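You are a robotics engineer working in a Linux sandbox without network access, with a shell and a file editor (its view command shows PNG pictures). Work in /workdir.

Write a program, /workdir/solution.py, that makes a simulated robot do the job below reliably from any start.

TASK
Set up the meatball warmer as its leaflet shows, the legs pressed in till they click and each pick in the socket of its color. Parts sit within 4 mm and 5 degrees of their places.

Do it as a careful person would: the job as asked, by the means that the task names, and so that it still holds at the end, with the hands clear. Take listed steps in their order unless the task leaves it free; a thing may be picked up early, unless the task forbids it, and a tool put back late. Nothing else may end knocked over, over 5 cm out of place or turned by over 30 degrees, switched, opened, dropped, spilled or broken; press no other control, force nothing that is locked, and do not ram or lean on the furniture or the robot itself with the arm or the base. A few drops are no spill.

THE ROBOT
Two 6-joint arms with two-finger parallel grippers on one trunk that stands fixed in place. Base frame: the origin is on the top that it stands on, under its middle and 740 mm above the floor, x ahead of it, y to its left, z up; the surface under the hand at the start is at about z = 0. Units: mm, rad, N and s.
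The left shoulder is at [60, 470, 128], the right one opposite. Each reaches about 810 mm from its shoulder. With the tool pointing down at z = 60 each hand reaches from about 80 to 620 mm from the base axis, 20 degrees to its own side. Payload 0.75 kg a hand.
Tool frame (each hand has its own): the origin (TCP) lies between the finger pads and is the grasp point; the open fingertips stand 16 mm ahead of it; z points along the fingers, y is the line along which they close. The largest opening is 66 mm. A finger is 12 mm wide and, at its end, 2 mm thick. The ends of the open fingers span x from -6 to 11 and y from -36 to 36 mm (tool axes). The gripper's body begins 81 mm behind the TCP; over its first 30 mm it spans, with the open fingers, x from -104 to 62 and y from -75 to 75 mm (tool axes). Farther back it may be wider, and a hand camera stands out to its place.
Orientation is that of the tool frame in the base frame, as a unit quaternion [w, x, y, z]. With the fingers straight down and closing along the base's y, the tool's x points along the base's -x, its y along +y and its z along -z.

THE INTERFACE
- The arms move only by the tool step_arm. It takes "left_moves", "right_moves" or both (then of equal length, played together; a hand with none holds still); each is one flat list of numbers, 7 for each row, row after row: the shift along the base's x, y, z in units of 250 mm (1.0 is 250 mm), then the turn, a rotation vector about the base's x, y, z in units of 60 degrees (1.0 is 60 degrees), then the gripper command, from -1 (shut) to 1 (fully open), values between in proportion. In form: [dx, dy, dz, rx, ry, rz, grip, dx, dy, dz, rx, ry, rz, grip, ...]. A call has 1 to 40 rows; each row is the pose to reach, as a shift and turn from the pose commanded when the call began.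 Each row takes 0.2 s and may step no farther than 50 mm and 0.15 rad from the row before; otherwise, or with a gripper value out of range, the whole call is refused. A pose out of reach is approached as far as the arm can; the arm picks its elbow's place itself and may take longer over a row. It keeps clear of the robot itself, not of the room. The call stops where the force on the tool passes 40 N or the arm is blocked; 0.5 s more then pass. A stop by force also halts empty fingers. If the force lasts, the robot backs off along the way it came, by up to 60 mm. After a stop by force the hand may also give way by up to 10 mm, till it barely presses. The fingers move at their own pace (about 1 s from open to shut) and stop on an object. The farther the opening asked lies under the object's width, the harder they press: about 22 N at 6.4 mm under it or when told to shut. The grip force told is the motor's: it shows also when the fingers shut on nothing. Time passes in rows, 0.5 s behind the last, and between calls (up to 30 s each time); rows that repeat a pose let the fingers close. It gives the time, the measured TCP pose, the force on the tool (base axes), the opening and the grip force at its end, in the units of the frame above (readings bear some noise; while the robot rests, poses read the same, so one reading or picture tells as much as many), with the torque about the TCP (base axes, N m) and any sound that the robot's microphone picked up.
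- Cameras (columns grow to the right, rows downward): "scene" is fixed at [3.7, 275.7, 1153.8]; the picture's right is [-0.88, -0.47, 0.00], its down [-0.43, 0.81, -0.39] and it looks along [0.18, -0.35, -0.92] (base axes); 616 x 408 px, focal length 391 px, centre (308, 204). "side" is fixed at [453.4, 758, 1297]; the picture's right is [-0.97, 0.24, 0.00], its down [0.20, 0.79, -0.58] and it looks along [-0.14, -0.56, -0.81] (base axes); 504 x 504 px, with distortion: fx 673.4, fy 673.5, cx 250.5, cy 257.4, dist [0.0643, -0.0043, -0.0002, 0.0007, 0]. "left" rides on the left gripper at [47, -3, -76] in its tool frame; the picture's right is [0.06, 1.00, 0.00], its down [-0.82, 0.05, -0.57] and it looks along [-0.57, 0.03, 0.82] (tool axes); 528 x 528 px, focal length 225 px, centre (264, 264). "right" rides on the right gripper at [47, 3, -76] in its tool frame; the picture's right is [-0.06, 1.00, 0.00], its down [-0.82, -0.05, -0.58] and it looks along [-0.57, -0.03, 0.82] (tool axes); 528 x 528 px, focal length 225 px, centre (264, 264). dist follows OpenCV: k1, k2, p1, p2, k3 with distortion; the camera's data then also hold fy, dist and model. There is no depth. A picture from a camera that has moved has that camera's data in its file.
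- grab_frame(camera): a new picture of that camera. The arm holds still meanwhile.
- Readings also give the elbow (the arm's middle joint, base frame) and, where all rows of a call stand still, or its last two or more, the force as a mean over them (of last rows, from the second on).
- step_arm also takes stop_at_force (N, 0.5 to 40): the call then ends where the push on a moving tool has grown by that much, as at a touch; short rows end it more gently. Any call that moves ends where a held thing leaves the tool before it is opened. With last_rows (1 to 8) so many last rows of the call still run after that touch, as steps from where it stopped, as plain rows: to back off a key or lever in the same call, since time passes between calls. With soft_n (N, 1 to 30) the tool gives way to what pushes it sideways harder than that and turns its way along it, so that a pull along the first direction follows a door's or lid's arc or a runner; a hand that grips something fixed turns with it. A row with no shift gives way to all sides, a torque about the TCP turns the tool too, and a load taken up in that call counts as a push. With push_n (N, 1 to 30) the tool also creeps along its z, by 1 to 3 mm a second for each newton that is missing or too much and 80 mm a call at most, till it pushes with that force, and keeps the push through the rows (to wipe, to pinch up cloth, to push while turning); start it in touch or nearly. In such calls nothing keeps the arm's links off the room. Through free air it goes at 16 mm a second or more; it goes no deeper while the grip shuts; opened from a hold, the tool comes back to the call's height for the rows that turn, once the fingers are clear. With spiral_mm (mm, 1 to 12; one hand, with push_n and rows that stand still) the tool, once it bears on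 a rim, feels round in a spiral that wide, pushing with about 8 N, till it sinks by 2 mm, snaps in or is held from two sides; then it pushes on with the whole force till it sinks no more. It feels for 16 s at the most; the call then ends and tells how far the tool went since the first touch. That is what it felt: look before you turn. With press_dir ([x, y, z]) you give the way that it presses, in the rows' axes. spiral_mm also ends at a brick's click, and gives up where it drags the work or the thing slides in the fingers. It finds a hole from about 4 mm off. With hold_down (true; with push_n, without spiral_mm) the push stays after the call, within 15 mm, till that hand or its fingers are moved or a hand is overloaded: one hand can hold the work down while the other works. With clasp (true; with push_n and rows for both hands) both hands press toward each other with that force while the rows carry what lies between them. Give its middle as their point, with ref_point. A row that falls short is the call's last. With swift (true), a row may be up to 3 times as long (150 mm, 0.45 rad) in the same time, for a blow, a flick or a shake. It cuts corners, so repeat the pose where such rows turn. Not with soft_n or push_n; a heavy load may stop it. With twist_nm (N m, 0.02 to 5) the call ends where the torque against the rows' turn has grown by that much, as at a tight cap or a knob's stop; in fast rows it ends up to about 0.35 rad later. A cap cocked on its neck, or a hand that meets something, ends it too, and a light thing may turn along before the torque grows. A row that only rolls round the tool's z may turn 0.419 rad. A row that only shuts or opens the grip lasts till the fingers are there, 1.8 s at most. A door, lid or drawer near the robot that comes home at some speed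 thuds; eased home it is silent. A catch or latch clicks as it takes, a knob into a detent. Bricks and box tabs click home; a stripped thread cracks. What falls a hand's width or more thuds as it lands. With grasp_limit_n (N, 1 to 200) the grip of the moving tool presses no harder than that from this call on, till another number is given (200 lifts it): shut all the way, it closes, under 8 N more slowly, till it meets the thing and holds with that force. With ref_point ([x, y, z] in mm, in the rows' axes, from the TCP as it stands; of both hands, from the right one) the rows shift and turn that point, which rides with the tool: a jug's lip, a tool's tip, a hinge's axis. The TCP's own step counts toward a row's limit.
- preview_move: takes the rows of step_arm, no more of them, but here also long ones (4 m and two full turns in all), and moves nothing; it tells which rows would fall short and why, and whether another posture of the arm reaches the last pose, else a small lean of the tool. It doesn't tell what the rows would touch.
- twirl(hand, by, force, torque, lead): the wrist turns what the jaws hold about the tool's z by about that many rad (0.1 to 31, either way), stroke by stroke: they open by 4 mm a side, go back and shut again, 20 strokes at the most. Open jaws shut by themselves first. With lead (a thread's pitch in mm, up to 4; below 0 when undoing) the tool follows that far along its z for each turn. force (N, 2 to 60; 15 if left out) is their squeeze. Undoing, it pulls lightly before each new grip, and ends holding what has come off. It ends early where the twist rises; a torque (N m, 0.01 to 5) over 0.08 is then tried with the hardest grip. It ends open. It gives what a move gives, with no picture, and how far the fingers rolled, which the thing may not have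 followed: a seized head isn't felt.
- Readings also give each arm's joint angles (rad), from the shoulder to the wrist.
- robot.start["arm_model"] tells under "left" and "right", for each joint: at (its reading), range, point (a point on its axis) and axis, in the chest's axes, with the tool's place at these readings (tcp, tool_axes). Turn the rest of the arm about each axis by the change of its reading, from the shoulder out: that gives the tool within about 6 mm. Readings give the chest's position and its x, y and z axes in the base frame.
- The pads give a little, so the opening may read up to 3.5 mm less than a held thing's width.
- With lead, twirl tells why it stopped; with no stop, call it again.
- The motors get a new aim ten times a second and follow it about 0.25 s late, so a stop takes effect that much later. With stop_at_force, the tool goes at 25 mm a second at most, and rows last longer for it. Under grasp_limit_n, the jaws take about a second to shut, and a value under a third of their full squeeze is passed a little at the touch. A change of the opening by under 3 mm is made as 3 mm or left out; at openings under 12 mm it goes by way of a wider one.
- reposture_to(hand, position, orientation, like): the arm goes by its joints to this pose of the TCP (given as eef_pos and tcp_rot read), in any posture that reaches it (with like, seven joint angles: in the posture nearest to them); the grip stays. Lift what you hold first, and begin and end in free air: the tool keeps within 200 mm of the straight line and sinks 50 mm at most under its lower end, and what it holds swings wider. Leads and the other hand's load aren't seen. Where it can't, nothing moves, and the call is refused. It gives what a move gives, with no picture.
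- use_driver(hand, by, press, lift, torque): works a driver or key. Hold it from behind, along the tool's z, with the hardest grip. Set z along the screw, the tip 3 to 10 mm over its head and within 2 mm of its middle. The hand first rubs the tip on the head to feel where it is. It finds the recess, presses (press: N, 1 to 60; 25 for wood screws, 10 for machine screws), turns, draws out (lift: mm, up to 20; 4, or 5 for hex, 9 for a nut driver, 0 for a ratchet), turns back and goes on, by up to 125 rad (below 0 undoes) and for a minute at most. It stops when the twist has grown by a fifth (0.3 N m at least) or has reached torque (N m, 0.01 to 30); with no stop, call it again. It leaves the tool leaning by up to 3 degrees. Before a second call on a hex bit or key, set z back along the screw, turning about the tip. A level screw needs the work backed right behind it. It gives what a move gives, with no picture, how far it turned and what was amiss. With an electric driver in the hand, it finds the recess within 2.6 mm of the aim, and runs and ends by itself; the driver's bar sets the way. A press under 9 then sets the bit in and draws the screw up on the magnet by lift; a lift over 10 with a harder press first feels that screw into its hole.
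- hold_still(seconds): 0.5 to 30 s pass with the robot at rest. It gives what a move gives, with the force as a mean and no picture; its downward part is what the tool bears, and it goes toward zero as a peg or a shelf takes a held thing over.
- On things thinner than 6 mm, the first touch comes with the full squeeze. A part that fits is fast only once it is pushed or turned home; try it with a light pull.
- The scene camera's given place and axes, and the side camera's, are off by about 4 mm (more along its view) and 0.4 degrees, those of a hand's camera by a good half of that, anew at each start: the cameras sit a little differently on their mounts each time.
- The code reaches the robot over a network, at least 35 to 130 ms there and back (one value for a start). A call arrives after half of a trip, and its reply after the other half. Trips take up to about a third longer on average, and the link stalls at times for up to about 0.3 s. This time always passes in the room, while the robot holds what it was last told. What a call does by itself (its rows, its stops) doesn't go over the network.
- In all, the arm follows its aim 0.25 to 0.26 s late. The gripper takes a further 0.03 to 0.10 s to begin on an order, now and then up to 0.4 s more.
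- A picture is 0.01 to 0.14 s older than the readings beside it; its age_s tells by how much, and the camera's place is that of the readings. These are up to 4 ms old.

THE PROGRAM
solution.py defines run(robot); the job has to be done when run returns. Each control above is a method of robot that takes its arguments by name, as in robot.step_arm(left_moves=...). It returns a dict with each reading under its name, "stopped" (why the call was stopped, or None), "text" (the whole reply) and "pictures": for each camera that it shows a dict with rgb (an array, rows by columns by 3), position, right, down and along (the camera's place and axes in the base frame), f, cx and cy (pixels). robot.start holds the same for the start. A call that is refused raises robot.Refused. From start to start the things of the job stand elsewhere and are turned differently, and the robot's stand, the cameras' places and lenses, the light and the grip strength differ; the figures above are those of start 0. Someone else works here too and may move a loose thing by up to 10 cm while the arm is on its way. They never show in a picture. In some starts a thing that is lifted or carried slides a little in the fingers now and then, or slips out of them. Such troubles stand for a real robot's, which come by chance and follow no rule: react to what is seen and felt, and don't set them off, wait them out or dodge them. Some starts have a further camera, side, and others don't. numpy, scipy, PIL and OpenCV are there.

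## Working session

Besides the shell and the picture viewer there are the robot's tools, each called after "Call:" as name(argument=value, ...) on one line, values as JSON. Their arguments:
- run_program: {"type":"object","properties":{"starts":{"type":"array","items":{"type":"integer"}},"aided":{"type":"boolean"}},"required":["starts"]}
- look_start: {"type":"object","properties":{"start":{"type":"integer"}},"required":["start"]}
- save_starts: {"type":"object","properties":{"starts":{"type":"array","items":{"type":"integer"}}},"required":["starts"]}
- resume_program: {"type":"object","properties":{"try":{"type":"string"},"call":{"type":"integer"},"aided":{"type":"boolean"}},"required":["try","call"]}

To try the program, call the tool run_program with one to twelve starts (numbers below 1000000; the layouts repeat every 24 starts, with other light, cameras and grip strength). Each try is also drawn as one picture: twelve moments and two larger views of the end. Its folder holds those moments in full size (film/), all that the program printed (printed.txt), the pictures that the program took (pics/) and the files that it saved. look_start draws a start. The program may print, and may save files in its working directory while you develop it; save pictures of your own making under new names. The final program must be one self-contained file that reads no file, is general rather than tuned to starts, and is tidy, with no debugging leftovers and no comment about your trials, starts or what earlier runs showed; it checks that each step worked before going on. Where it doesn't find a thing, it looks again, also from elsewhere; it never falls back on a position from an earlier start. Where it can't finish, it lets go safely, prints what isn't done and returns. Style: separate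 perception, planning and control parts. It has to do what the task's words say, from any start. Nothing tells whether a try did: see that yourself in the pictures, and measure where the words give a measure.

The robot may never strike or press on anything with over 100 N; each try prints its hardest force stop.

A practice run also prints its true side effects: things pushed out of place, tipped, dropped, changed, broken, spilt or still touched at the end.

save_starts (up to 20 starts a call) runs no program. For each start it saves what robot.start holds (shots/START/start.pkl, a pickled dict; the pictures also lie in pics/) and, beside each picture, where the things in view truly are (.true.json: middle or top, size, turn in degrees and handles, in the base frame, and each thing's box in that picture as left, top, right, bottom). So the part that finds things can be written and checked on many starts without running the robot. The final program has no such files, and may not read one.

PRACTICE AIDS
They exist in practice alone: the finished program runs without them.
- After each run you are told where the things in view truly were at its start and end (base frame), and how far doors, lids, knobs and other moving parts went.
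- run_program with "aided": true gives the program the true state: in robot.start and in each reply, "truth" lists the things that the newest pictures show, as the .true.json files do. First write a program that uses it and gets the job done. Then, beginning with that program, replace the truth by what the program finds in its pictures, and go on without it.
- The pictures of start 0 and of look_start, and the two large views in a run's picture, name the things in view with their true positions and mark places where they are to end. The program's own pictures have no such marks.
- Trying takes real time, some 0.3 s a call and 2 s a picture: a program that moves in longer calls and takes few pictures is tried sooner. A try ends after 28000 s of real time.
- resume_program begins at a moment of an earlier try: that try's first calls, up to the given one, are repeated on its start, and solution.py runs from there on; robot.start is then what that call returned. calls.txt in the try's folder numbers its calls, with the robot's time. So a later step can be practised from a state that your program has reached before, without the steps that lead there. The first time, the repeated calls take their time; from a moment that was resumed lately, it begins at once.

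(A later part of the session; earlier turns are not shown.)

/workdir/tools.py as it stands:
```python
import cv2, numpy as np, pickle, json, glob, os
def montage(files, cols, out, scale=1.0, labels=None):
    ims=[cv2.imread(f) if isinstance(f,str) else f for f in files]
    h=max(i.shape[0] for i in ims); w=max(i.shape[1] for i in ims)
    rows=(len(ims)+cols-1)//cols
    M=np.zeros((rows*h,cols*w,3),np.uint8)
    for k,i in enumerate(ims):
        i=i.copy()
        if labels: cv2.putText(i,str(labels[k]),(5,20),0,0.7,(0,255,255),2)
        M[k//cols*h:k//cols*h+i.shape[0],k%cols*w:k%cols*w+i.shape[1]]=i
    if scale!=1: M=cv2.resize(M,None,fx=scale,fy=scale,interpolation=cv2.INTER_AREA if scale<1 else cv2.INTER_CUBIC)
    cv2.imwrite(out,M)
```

View /workdir/tmp/m.png

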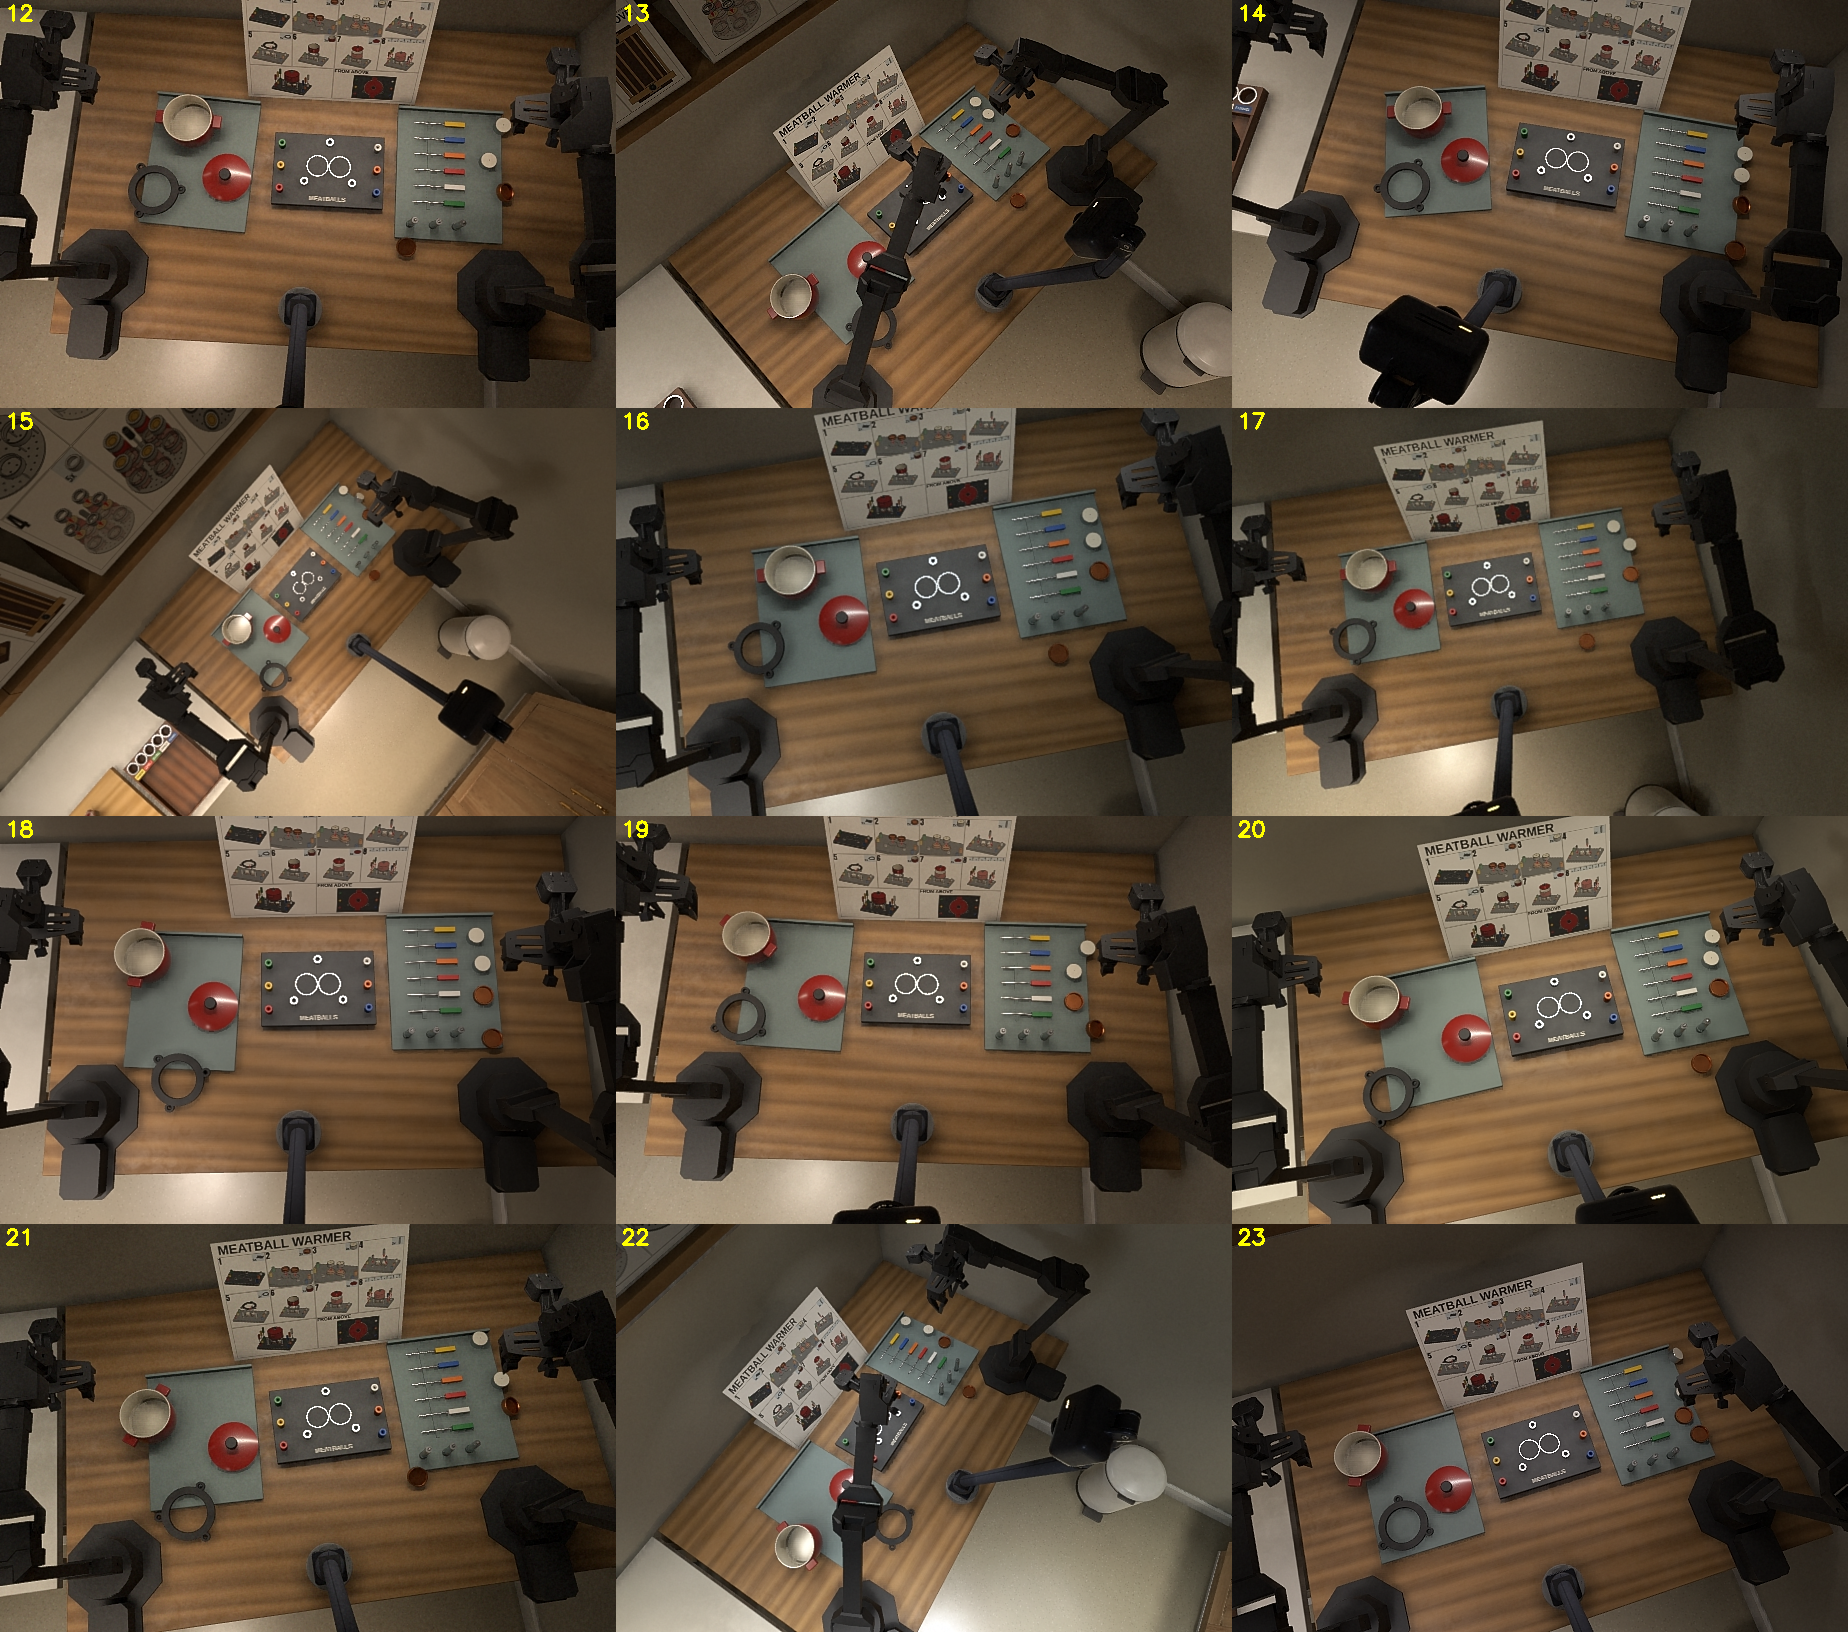

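```bash
cd /workdir; cat > lib0.py <<'E'
import numpy as np, time, pickle
from scipy.spatial.transform import Rotation as Rot
DOWN=np.array([[-1.,0,0],[0,1,0],[0,0,-1]])
def q2R(q): return Rot.from_quat([q[1],q[2],q[3],q[0]]).as_matrix()
def rv(v): return Rot.from_rotvec(v).as_matrix()
def Rz(d): return rv([0,0,np.radians(d)])
def Ry(d): return rv([0,np.radians(d),0])
def Rx(d): return rv([np.radians(d),0,0])
class Arm:
    def __init__(s,robot,side):
        s.r=robot; s.side=side; s.last=robot.start
        s.p=np.array(robot.start[side+'_eef_pos'],float); s.R=q2R(robot.start[side+'_tcp_rot']); s.g=1.0
    def read(s): return np.array(s.last[s.side+'_eef_pos'],float), q2R(s.last[s.side+'_tcp_rot'])
    def go(s,p,R=None,g=None,step=35,hold=1,**kw):
        p=np.array(p,float); R=s.R if R is None else R; g=s.g if g is None else g
        d=p-s.p; w=Rot.from_matrix(R@s.R.T).as_rotvec()
        n=int(max(1,np.ceil(np.linalg.norm(d)/step),np.ceil(np.linalg.norm(w)/0.13)))
        rows=[]
        for i in list(range(1,n+1))+[n]*hold:
            rows+=list(d*i/n/250)+list(w*i/n/np.radians(60))+[g]
        t=time.time()
        s.last=s.r.step_arm(**{s.side+'_moves':[float(x) for x in rows]},**kw)
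        s.p,s.R,s.g=p,R,g
        rp,rR=s.read()
        print(s.side,'cmd',p.round(1),'err',(rp-p).round(1),np.degrees(Rot.from_matrix(rR@R.T).as_rotvec()).round(1),'F',s.last[s.side+'_force'],'stop',s.last['stopped'],'pics',list(s.last['pictures']),round(time.time()-t,2))
        return s.last
E
cat lib0.py > solution.py; cat >> solution.py <<'E'
def run(robot):
    print([a for a in dir(robot) if not a.startswith('_')])
    print(robot.start.keys())
    print(robot.start.get('truth'))
    L=Arm(robot,'left'); Rr=Arm(robot,'right')
    r=L.go([380,200,260],DOWN)
    print(r['text']); print(r.keys()); print(type(r['pictures']))
    for y in (110,0,-100):
        for z in (260,170):
            L.go([440,y,z],Ry(-25)@DOWN)
            t=time.time(); r=robot.grab_frame(camera='left'); print(time.time()-t)
    print(r['text']); print(r.keys())
    L.go([330,0,150],Ry(15)@DOWN); robot.grab_frame(camera='left')
    L.go([330,0,90],Ry(0)@DOWN); r=robot.grab_frame(camera='left')
    print(r.get('truth'))
    L.go([330,0,250],Ry(0)@DOWN)
    L.go([330,400,250],Ry(0)@DOWN)
E
```

```text
(no output)
```

Call:
run_program(starts=[0], aided=true)

```text
start 0: the program ran to its end; ended at 20 s after 19 calls; force stops 1, the hardest at 42 N; side effects: none; picture: runs/004_start0/film.png
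truly, at the start (base frame, mm): candle cup middle [122.0, -248.0, 7.0], turned -115.0 degrees; tea light middle [393.0, -476.0, 21.0], turned -21.0 degrees; candle cup middle [309.0, -440.0, 17.0], turned 90.0 degrees; tea light middle [458.0, -472.0, 21.0], turned -166.0 degrees; pot ring middle [239.0, 340.0, 15.0], turned -67.0 degrees; small pot middle [434.0, 280.0, 45.0], turned -90.0 degrees; pot lid middle [314.0, 180.0, 31.0], turned 90.0 degrees; green pick middle [274.0, -322.0, 16.0], turned -101.0 degrees; white pick middle [314.0, -322.0, 16.0], turned -101.0 degrees; red pick middle [354.0, -322.0, 16.0], turned -101.0 degrees; orange pick middle [394.0, -322.0, 16.0], turned -101.0 degrees; blue pick middle [434.0, -322.0, 16.0], turned -101.0 degrees; yellow pick middle [474.0, -322.0, 16.0], turned -101.0 degrees; leg middle [219.0, -255.0, 46.0], turned 90.0 degrees; leg middle [219.0, -310.0, 46.0], turned 90.0 degrees; leg middle [219.0, -365.0, 46.0], turned 90.0 degrees
truly, at the end (base frame, mm): candle cup middle [122.0, -248.0, 7.0], turned -115.0 degrees; tea light middle [393.0, -476.0, 21.0], turned -21.0 degrees; candle cup middle [309.0, -440.0, 17.0], turned 90.0 degrees; tea light middle [458.0, -472.0, 21.0], turned -166.0 degrees; pot ring middle [239.0, 340.0, 15.0], turned -67.0 degrees; small pot middle [434.0, 280.0, 45.0], turned -90.0 degrees; pot lid middle [312.0, 182.0, 31.0], turned 91.0 degrees; green pick middle [274.0, -322.0, 16.0], turned -101.0 degrees; white pick middle [314.0, -322.0, 16.0], turned -101.0 degrees; red pick middle [354.0, -322.0, 16.0], turned -101.0 degrees; orange pick middle [394.0, -322.0, 16.0], turned -101.0 degrees; blue pick middle [434.0, -322.0, 16.0], turned -101.0 degrees; yellow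 pick middle [474.0, -322.0, 16.0], turned -101.0 degrees; leg middle [219.0, -255.0, 46.0], turned 90.0 degrees; leg middle [219.0, -310.0, 46.0], turned 90.0 degrees; leg middle [219.0, -365.0, 46.0], turned 90.0 degrees
dings are from after the stop); the commanded pose is now the measured one pics [] 2.49
[{'name': 'candle cup', 'centre': [122.0, -248.0, 7.0], 'size': [46.0, 46.0, 14.0], 'yaw': -115.0, 'tilt': 0, 'foot_top_z': [0.0, 14.0]}, {'name': 'tea light', 'centre': [393.0, -476.0, 21.0], 'size': [38.0, 38.0, 21.0], 'yaw': -21.0, 'tilt': 0, 'foot_top_z': [10.0, 31.0]}, {'name': 'candle cup', 'centre': [309.0, -440.0, 17.0], 'size': [46.0, 46.0, 14.0], 'yaw': 90.0, 'tilt': 0, 'foot_top_z': [10.0, 24.0]}, {'name': 'tea light', 'centre': [458.0, -472.0, 21.0], 'size': [38.0, 38.0, 21.0], 'yaw': -166.0, 'tilt': 0, 'foot_top_z': [10.0, 31.0]}, {'name': 'pot ring', 'centre': [239.0, 340.0, 15.0], 'size': [135.0, 137.0, 9.0], 'yaw': -67.0, 'tilt': 0, 'foot_top_z': [10.0, 19.0]}, {'name': 'small pot', 'centre': [434.0, 280.0, 45.0], 'size': [157.0, 116.0, 69.0], 'yaw': -90.0, 'tilt': 0, 'foot_top_z': [10.0, 79.0]}, {'name': 'pot lid', 'centre': [313.0, 181.0, 31.0], 'size': [118.0, 118.0, 42.0], 'yaw': 91.0, 'tilt': 0, 'foot_top_z': [10.0, 52.0]}, {'name': 'green pick', 'centre': [274.0, -322.0, 16.0], 'size': [12.0, 12.0, 125.0], 'yaw': -101.0, 'tilt': 90, 'foot_top_z': [10.0, 22.0]}, {'name': 'white pick', 'centre': [314.0, -322.0, 16.0], 'size': [12.0, 12.0, 125.0], 'yaw': -101.0, 'tilt': 90, 'foot_top_z': [10.0, 22.0]}, {'name': 'red pick', 'centre': [354.0, -322.0, 16.0], 'size': [12.0, 12.0, 125.0], 'yaw': -101.0, 'tilt': 90, 'foot_top_z': [10.0, 22.0]}, {'name': 'orange pick', 'centre': [394.0, -322.0, 16.0], 'size': [12.0, 12.0, 125.0], 'yaw': -101.0, 'tilt': 90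, 'foot_top_z': [10.0, 22.0]}, {'name': 'blue pick', 'centre': [434.0, -322.0, 16.0], 'size': [12.0, 12.0, 125.0], 'yaw': -101.0, 'tilt': 90, 'foot_top_z': [10.0, 22.0]}, {'name': 'yellow pick', 'centre': [474.0, -322.0, 16.0], 'size': [12.0, 12.0, 125.0], 'yaw': -101.0, 'tilt': 90, 'foot_top_z': [10.0, 22.0]}, {'name': 'leg', 'centre': [219.0, -255.0, 46.0], 'size': [15.0, 15.0, 71.0], 'yaw': 90.0, 'tilt': 0, 'foot_top_z': [10.0, 81.0]}, {'name': 'leg', 'centre': [219.0, -310.0, 46.0], 'size': [15.0, 15.0, 71.0], 'yaw': 90.0, 'tilt': 0, 'foot_top_z': [10.0, 81.0]}, {'name': 'leg', 'centre': [219.0, -365.0, 46.0], 'size': [15.0, 15.0, 71.0], 'yaw': 90.0, 'tilt': 0, 'foot_top_z': [10.0, 81.0]}]
left cmd [330.   0. 250.] err [  1.2  82.7 -64.7] [-0.7  0.1 -1.6] F [3.3, -2.7, -3.9] stop None pics [] 2.25
left cmd [330. 400. 250.] err [ -1.2  83.6 -52. ] [-2.6 -0.5 -1.6] F [9.3, 0.8, 2.3] stop None pics [] 3.59
```

```bash
cd /workdir; ls -R runs/004_start0; cut -c1-400 runs/004_start0/printed.txt; cat runs/004_start0/calls.txt | cut -c1-200
```

```text
runs/004_start0:
calls.txt
film
film.png
pics
printed.txt
solution.py

runs/004_start0/film:
00_0s.png
01_0s.png
02_6s.png
03_6s.png
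04_6s.png
05_11s.png
06_11s.png
07_17s.png
08_17s.png
09_17s.png
10_20s.png
11_20s.png

runs/004_start0/pics:
000_left.json
000_left.png
000_right.json
000_right.png
000_scene.json
000_scene.png
000_side.json
000_side.png
003_left.json
003_left.png
006_left.json
006_left.png
008_left.json
008_left.png
010_left.json
010_left.png
012_left.json
012_left.png
015_left.json
015_left.png
017_left.json
017_left.png
019_left.json
019_left.png
['Refused', 'start']
dict_keys(['stopped', 'text', 'clock', 'left_eef_pos', 'left_tcp_rot', 'left_force', 'left_moment', 'left_width', 'left_gripper_force', 'left_joint angles', 'left_elbow', 'right_eef_pos', 'right_tcp_rot', 'right_force', 'right_moment', 'right_width', 'right_gripper_force', 'right_joint angles', 'right_elbow', 'chest position', 'chest axes', 'truth', 'pictures', 'arm_model'])
[{'name': 'candle cup', 'centre': [122.0, -248.0, 7.0], 'size': [46.0, 46.0, 14.0], 'yaw': -115.0, 'tilt': 0, 'foot_top_z': [0.0, 14.0]}, {'name': 'tea light', 'centre': [393.0, -476.0, 21.0], 'size': [38.0, 38.0, 21.0], 'yaw': -21.0, 'tilt': 0, 'foot_top_z': [10.0, 31.0]}, {'name': 'candle cup', 'centre': [309.0, -440.0, 17.0], 'size': [46.0, 46.0, 14.0], 'yaw': 90.0, 'tilt': 0, 'foot_top_z': [10
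left cmd [380. 200. 260.] err [-1.1  0.9  1.3] [ 0.3 -0.2 -0.1] F [-8.1, 8.2, -6.4] stop None pics [] 2.94
clock: 2.4
left_eef_pos: [378.9, 200.9, 261.3]
left_tcp_rot: [0.002, 0.001, 1.0, 0.003]
left_force: [-8.1, 8.2, -6.4]
left_moment: [-0.19, -0.16, -0.03]
left_width: 65.9
left_gripper_force: 0.1
left_joint angles: [0.705, 0.215, 0.0, 1.18, -0.009, 1.751, 0.7]
left_elbow: [153.1, 391.1, 408.0]
right_eef_pos: [276.1, -376.0, 243.7]
right_tcp_rot: [-0.005, -0.001, 1.0, -0.003]
right_force: [-1.3, -0.9, -0.9]
right_moment: [0.08, -0.16, 0.01]
right_width: 65.9
right_gripper_force: 0.1
right_joint angles: [0.41, -0.398, 0.0, 1.916, 0.0, 1.635, 0.408]
right_elbow: [4.2, -495.3, 427.9]
left joints allow a turn about the tool's z of: [3.665, -2.269]
chest position: [-0.1, -0.1, 128.0]
chest axes: [[1.0, 0.0, 0.0], [0.0, 1.0, 0.0], [0.0, 0.0, 1.0]]
dict_keys(['stopped', 'text', 'clock', 'left_eef_pos', 'left_tcp_rot', 'left_force', 'left_moment', 'left_width', 'left_gripper_force', 'left_joint angles', 'left_elbow', 'right_eef_pos', 'right_tcp_rot', 'right_force', 'right_moment', 'right_width', 'right_gripper_force', 'right_joint angles', 'right_elbow', "left joints allow a turn about the tool's z of", 'chest position', 'chest axes', 'truth'
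<class 'dict'>
left cmd [440. 110. 260.] err [-2.9  0.1 -2.4] [ 1.   0.4 -0.1] F [-8.7, 10.3, -5.7] stop None pics [] 1.45
1.0374071598052979
left cmd [440. 110. 170.] err [  0.7  -1.  -10.2] [ 1.1  0.6 -0.3] F [8.6, -9.9, 1.7] stop None pics [] 1.35
1.2897753715515137
left cmd [440.   0. 260.] err [ -0.7  28.  -25.9] [ 0.6  0.  -0.2] F [-5.1, 7.4, -1.9] stop None pics [] 1.28
0.9738540649414062
left cmd [440.   0. 170.] err [  0.2  26.9 -39.5] [ 1.9  0.9 -0.1] F [12.9, -18.5, 2.0] stop None pics [] 1.3
1.0130786895751953
left cmd [ 440. -100.  260.] err [  1.2  94.2 -87.4] [ 0.6  0.  -0.1] F [-2.5, 4.5, 0.6] stop None pics [] 1.41
1.013326644897461
left cmd [ 440. -100.  170.] err [ 1.00e-01  9.69e+01 -1.02e+02] [ 2.1  0.8 -0. ] F [13.7, -21.2, -1.0] stop None pics [] 1.64
1.329509973526001
taken
dict_keys(['stopped', 'text', 'taken', 'truth', 'pictures'])
left cmd [330.   0. 150.] err [ -1.   92.1 -91.3] [ 0.8 -0.1  0. ] F [10.0, -13.0, -3.5] stop None pics [] 2.15
left cmd [330.   0.  90.] err [ -1.6  88.1 -55. ] [-1.7 -0.8 -1.6] F [-2.9, 4.2, -0.7] stop stopped in row 4 (left hand): the force on the tool passed its limit at 42 N (the readings are from after the stop); the commanded pose is now the measured one pics [] 2.49
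[{'name': 'candle cup', 'centre': [122.0, -248.0, 7.0], 'size': [46.0, 46.0, 14.0], 'yaw': -115.0, 'tilt': 0, 'foot_top_z': [0.0, 14.0]}, {'name': 'tea light', 'centre': [393.0, -476.0, 21.0], 'size': [38.0, 38.0, 21.0], 'yaw': -21.0, 'tilt': 0, 'foot_top_z': [10.0, 31.0]}, {'name': 'candle cup', 'centre': [309.0, -440.0, 17.0], 'size': [46.0, 46.0, 14.0], 'yaw': 90.0, 'tilt': 0, 'foot_top_z': [10
left cmd [330.   0. 250.] err [  1.2  82.7 -64.7] [-0.7  0.1 -1.6] F [3.3, -2.7, -3.9] stop None pics [] 2.25
left cmd [330. 400. 250.] err [ -1.2  83.6 -52. ] [-2.6 -0.5 -1.6] F [9.3, 0.8, 2.3] stop None pics [] 3.59
1 2.4 s step_arm
2 4.0 s step_arm
3 4.1 s grab_frame
4 5.5 s step_arm
5 5.6 s grab_frame
6 7.0 s step_arm
7 7.1 s grab_frame
8 8.6 s step_arm
9 8.7 s grab_frame
10 9.9 s step_arm
11 10.0 s grab_frame
12 11.4 s step_arm
13 11.5 s grab_frame
14 13.6 s step_arm
15 13.6 s grab_frame
16 15.3 s step_arm
17 15.4 s grab_frame
18 17.2 s step_arm
19 20.4 s step_arm
```

View /workdir/runs/004_start0/film.png

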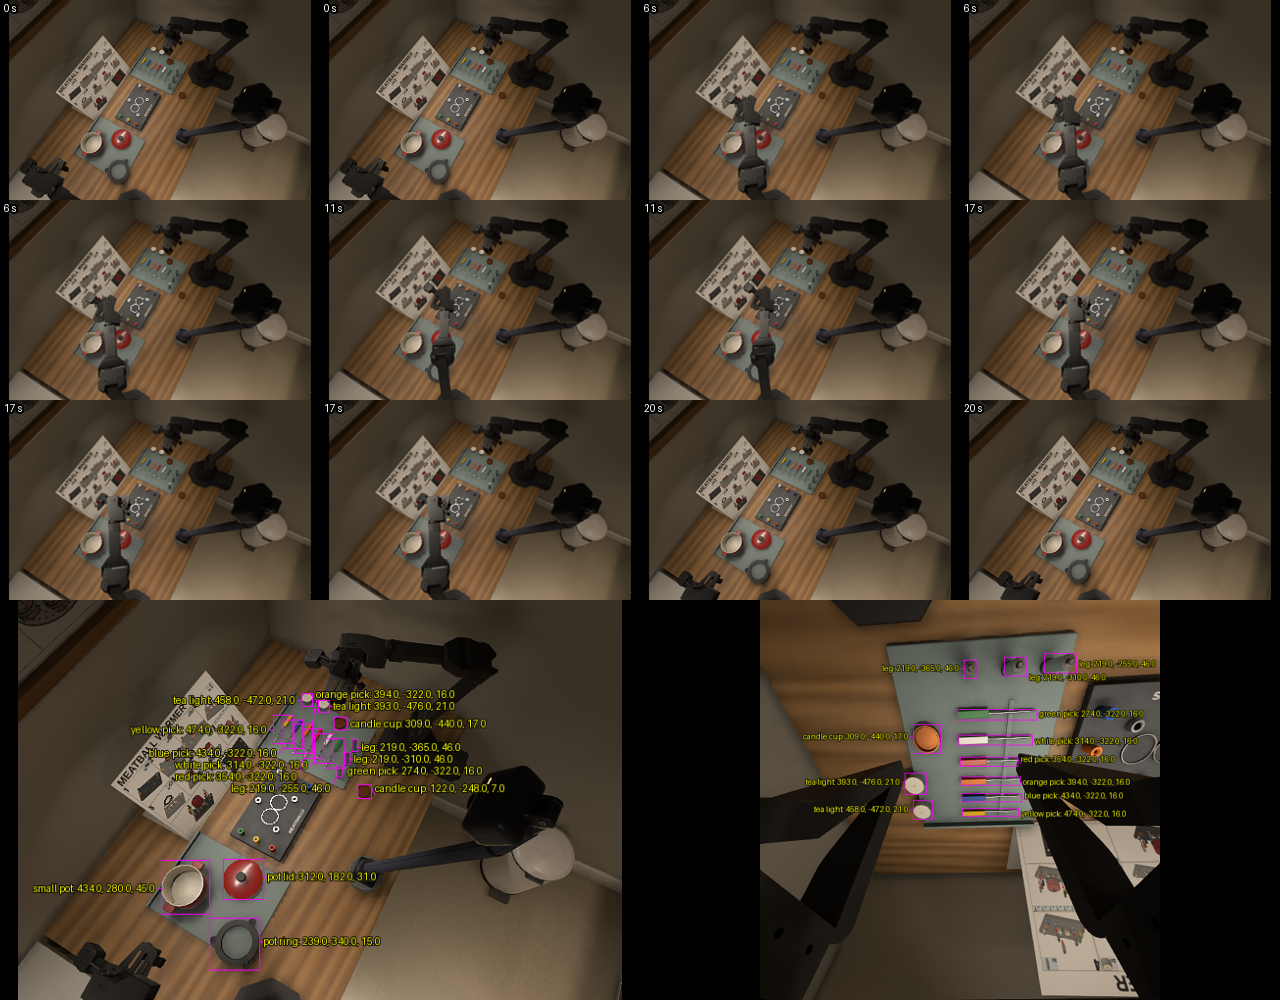

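```bash
cd /workdir; python3 -c "
from tools import *
fs=sorted(glob.glob('runs/004_start0/pics/0*_left.png'))[1:]
montage([cv2.imread(f)[::-1,::-1] for f in fs],3,'tmp/m.png',labels=[f[-12:] for f in fs])
"
```

```text
(no output)
```

View /workdir/tmp/m.png

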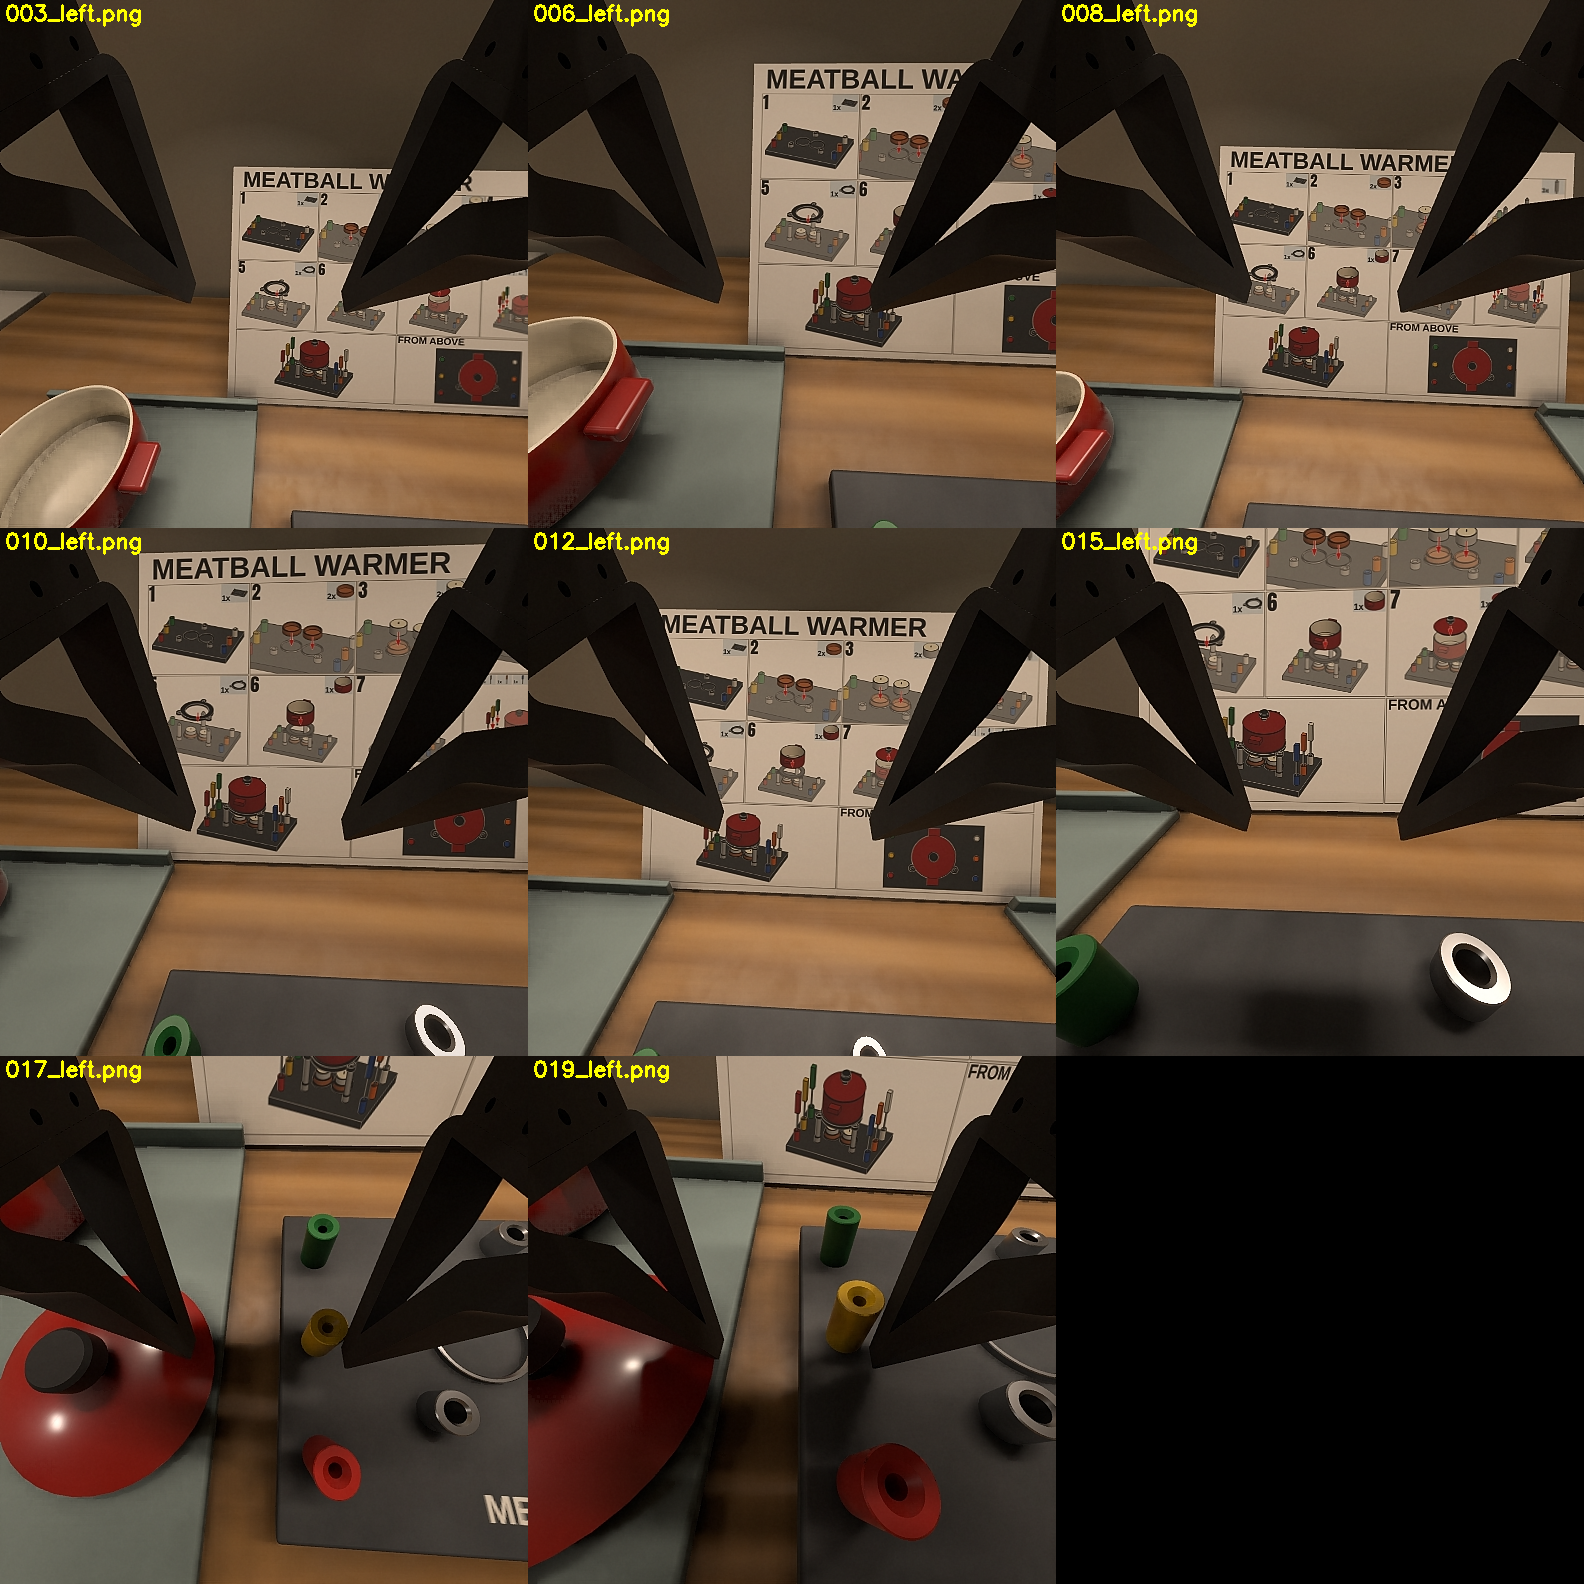

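```bash
cd /workdir; python3 -c "
from tools import *
a=cv2.imread('runs/004_start0/pics/012_left.png')[::-1,::-1][70:380,100:528]
b=cv2.imread('runs/004_start0/pics/015_left.png')[::-1,::-1][0:310,60:488]
c=cv2.imread('runs/004_start0/pics/010_left.png')[::-1,::-1][30:340,100:528]
d=cv2.imread('runs/004_start0/pics/019_left.png')[::-1,::-1][0:310,100:528]
montage([a,b,c,d],2,'tmp/m.png',scale=2.2)
"
```

```text
(no output)
```

View /workdir/tmp/m.png

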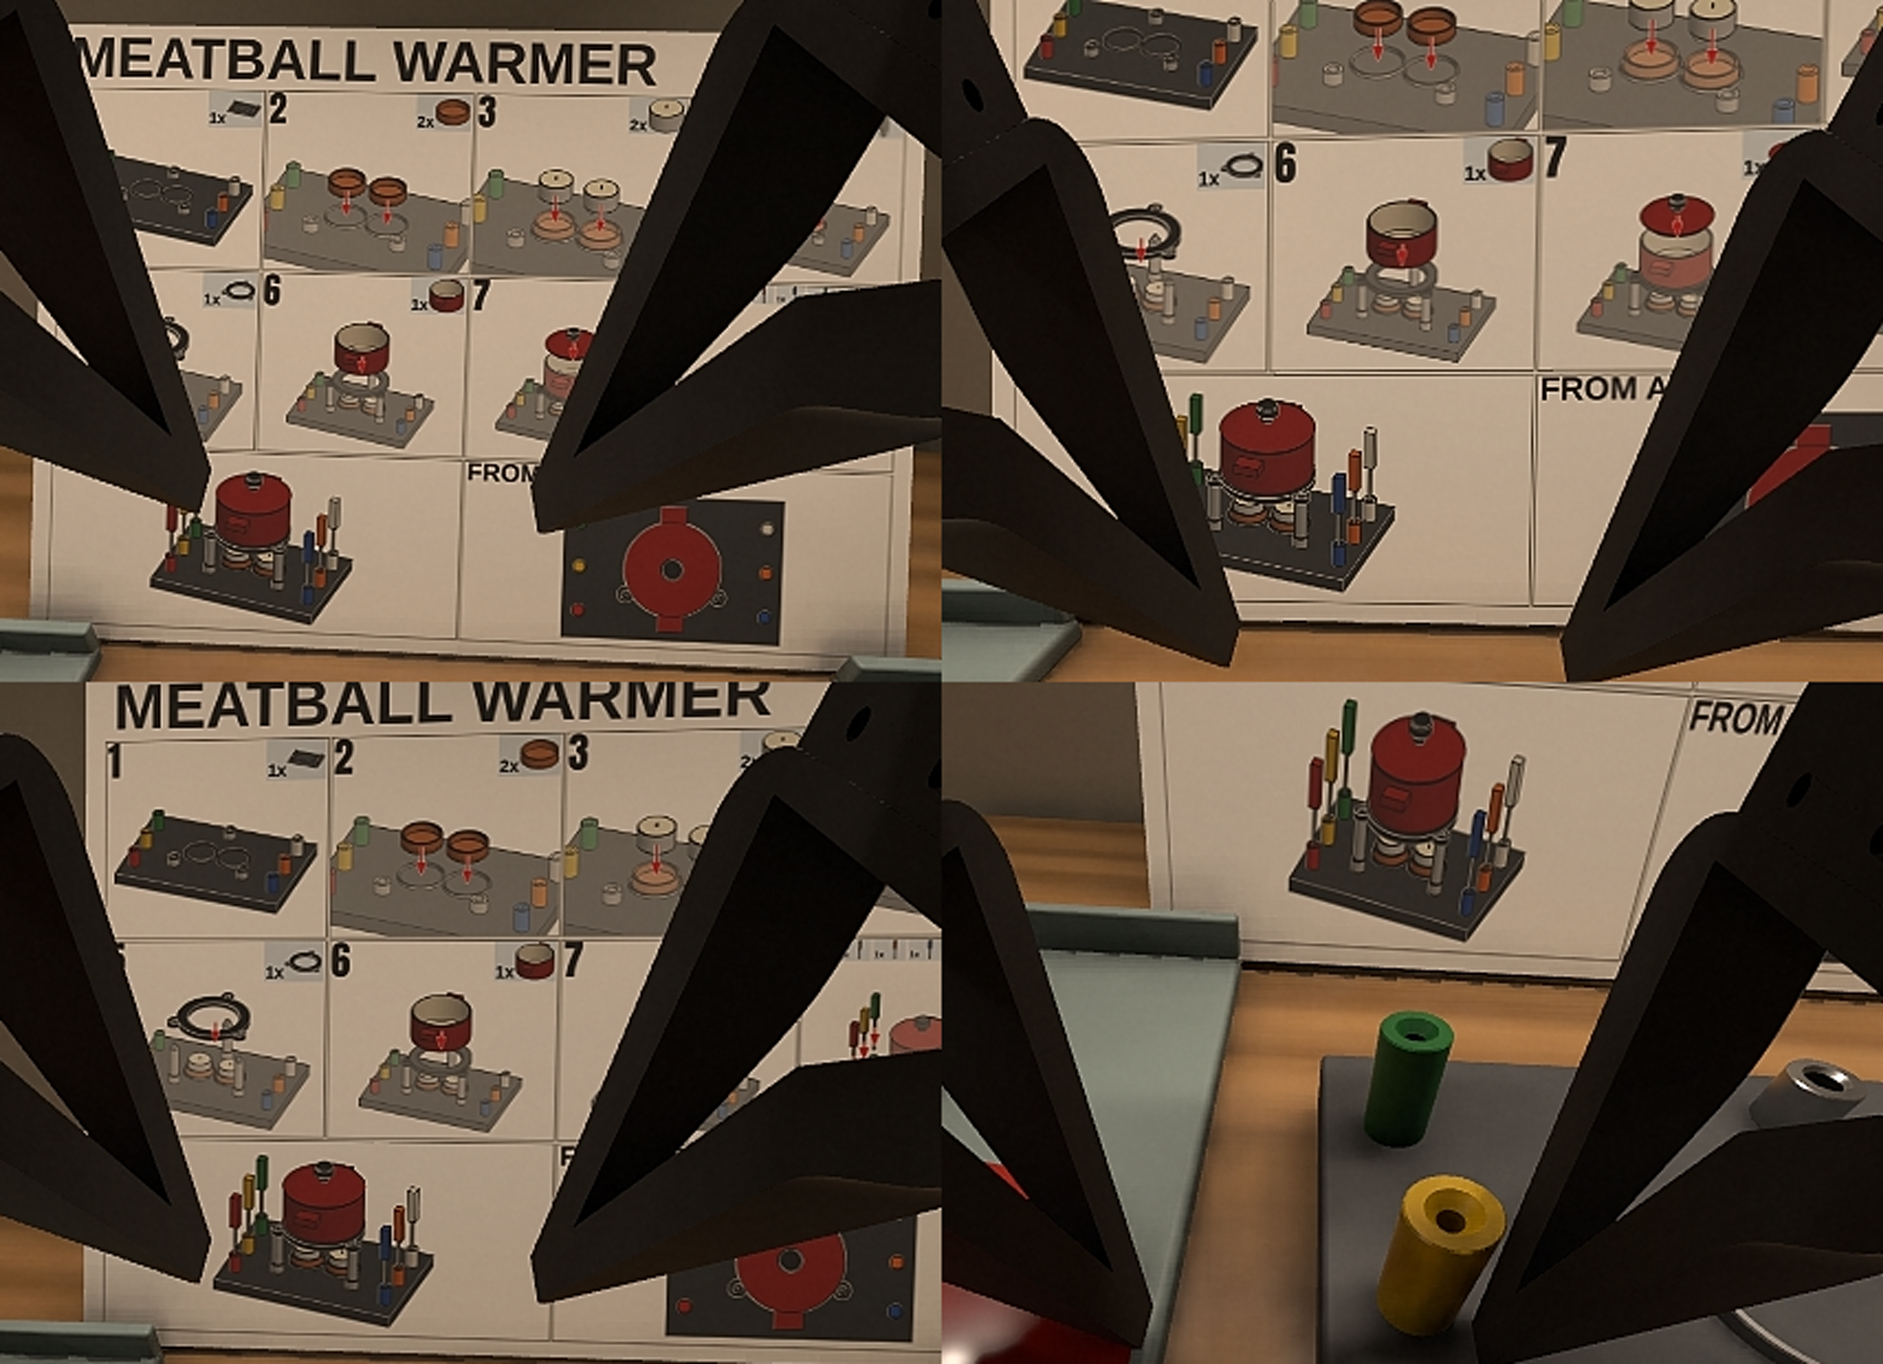

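```bash
cd /workdir
cat > kin.py <<'E'
import numpy as np
from scipy.spatial.transform import Rotation as Rot
DOWN=np.array([[-1.,0,0],[0,1,0],[0,0,-1]])
def q2R(q): return Rot.from_quat([q[1],q[2],q[3],q[0]]).as_matrix()
def rv(v): return Rot.from_rotvec(v).as_matrix()
def logR(R): return Rot.from_matrix(R).as_rotvec()
def rz(a): c,s=np.cos(a),np.sin(a); return np.array([[c,-s,0],[s,c,0],[0,0,1.]])
def ry(a): c,s=np.cos(a),np.sin(a); return np.array([[c,0,s],[0,1.,0],[-s,0,c]])
def rx(a): c,s=np.cos(a),np.sin(a); return np.array([[1.,0,0],[0,c,-s],[0,s,c]])
def Rz(d): return rz(np.radians(d))
def Ry(d): return ry(np.radians(d))
def Rx(d): return rx(np.radians(d))
SH={'left':np.array([60,470,128.]),'right':np.array([60,-470,128.])}
HAND=199.8
LIM=np.array([[-3.05,3.05],[-1.815,1.2217],[0.2,3.1],[-3.05,3.05],[-1.83,2.199],[-3.05,3.05]])
def joints(side,q7):
    q=np.array(q7,float)[[0,1,3,4,5,6]]
    return q*np.array([-1,1,1,-1,1,-1]) if side=='left' else q
def fk(side,q,full=False):
    R0=rz(q[0]); R1=R0@ry(q[1]); e=SH[side]+R1@[60,0,300.]
    R2=R1@ry(q[2]); w=e+R2@[0,0,300.]
    R3=R2@rz(q[3]); R4=R3@ry(q[4]); R=R4@rz(q[5])
    p=w+HAND*R[:,2]
    if full: return p,R,[SH[side],SH[side],e,w,w,w],[R0[:,2],R1[:,1],R2[:,1],R3[:,2],R4[:,1],R[:,2]]
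    return p,R
def ik(side,p,R):
    w=np.asarray(p)-HAND*R[:,2]-SH[side]
    a=np.hypot(60,300); d=np.linalg.norm(w)
    c=(d*d-a*a-9e4)/(600*a)
    if abs(c)>1: return None
    b=np.arccos(c); o=np.arctan2(60,300)
    q0=np.arctan2(w[1],w[0]); q1=np.arctan2(np.hypot(w[0],w[1]),w[2])-np.arctan2(300*np.sin(b),a+300*np.cos(b))-o
    M=(rz(q0)@ry(q1+b+o)).T@R
    return np.array([q0,q1,b+o,np.arctan2(M[1,2],M[0,2]),np.arccos(np.clip(M[2,2],-1,1)),np.arctan2(M[2,1],-M[2,0])])
def ok(side,p,R):
    q=ik(side,p,R)
    return q is not None and (q>LIM[:,0]+0.03).all() and (q<LIM[:,1]-0.03).all() and q[2]>0.33
E
python3 -c "
from kin import *
import pickle
for s in (0,1,3,8,11):
    d=pickle.load(open(f'shots/{s}/start.pkl','rb'))
    for side in ('left','right'):
        q=joints(side,d[side+'_joint angles']); p,R=fk(side,q)
        Rr=q2R(d[side+'_tcp_rot']); c=d['pictures'][side]
        C=np.array([c['right'],c['down'],c['along']]).T
        print(s,side,(Rr.T@(p-d[side+'_eef_pos'])).round(2),np.degrees(logR(R@Rr.T)).round(2),(ik(side,p,R)-q).round(4), (R.T@(c['position']-p)).round(2),np.degrees(logR(R.T@C)).round(2))
print(R.T@C)
"
```

```text
0 left [-0.64 -0.17  0.04] [-0.06  0.08 -0.05] [ 0. -0.  0. -0.  0.  0.] [ 47.99  -3.43 -75.93] [-28.14 -26.5   83.57]
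0 right [-0.55  0.1  -0.26] [ 0.08  0.03 -0.  ] [ 0. -0.  0.  0.  0.  0.] [ 48.34   3.35 -75.26] [-26.87 -28.57  90.2 ]
1 left [-0.02  0.01  0.  ] [-0.    0.08 -0.01] [ 0. -0. -0.  0.  0.  0.] [ 46.89  -1.88 -75.69] [-28.1  -26.49  83.47]
1 right [-0.02  0.05 -0.17] [-0.02 -0.    0.1 ] [ 0.  0. -0.  0.  0.  0.] [ 46.01   2.75 -74.61] [-26.85 -28.56  90.18]
3 left [-0.4  -0.42  1.02] [ 0.06  0.02 -0.06] [ 0. -0.  0.  0.  0.  0.] [ 46.76  -2.93 -76.68] [-28.07 -26.42  83.64]
3 right [-0.06 -0.    0.25] [ 0.02  0.06 -0.02] [ 0. -0.  0.  0. -0.  0.] [ 47.79   2.01 -75.25] [-26.95 -28.56  90.18]
8 left [-0.48 -0.32 -0.61] [-0.   -0.03 -0.14] [ 0. -0. -0.  0.  0.  0.] [ 48.    -1.85 -75.35] [-28.11 -26.31  83.51]
8 right [-0.41 -0.06  0.03] [ 0.09  0.1  -0.09] [ 0.  0. -0. -0.  0.  0.] [ 46.38   3.33 -75.01] [-26.94 -28.48  90.11]
11 left [ 0.44 -0.83  0.28] [ 0.01 -0.01 -0.06] [ 0. -0.  0. -0. -0.  0.] [ 45.78  -2.47 -75.91] [-28.27 -26.42  83.61]
11 right [ 0.09  0.21 -0.2 ] [0.04 0.09 0.1 ] [-0. -0.  0. -0. -0. -0.] [ 47.38   1.68 -74.98] [-26.99 -28.62  90.33]
[[-0.06211684 -0.81528054 -0.57565782]
 [ 0.99809465 -0.05141651 -0.03496176]
 [-0.00108508 -0.57673124  0.81692732]]
```

```bash
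cd /workdir; python3 -c "
from kin import *
from tools import *
A={'left':[],'right':[]}
for s in range(24):
    d=pickle.load(open(f'shots/{s}/start.pkl','rb'))
    for side in ('left','right'):
        Rr=q2R(d[side+'_tcp_rot']); c=d['pictures'][side]
        C=np.array([c['right'],c['down'],c['along']]).T
        A[side].append(np.r_[Rr.T@(c['position']-d[side+'_eef_pos']),np.degrees(logR(Rr.T@C))])
for k in A: print(np.mean(A[k],0).round(2),np.std(A[k],0).round(2))
montage([cv2.imread(f'shots/{s}/pics/000_right.png') for s in range(12)],4,'tmp/m.png',labels=range(12),scale=0.9)
"
```

```text
[ 46.82  -2.69 -75.86 -28.11 -26.44  83.62] [0.67 0.64 0.13 0.09 0.07 0.07]
[ 46.79   2.61 -75.08 -26.91 -28.49  90.23] [0.72 0.78 0.2  0.06 0.07 0.07]
```

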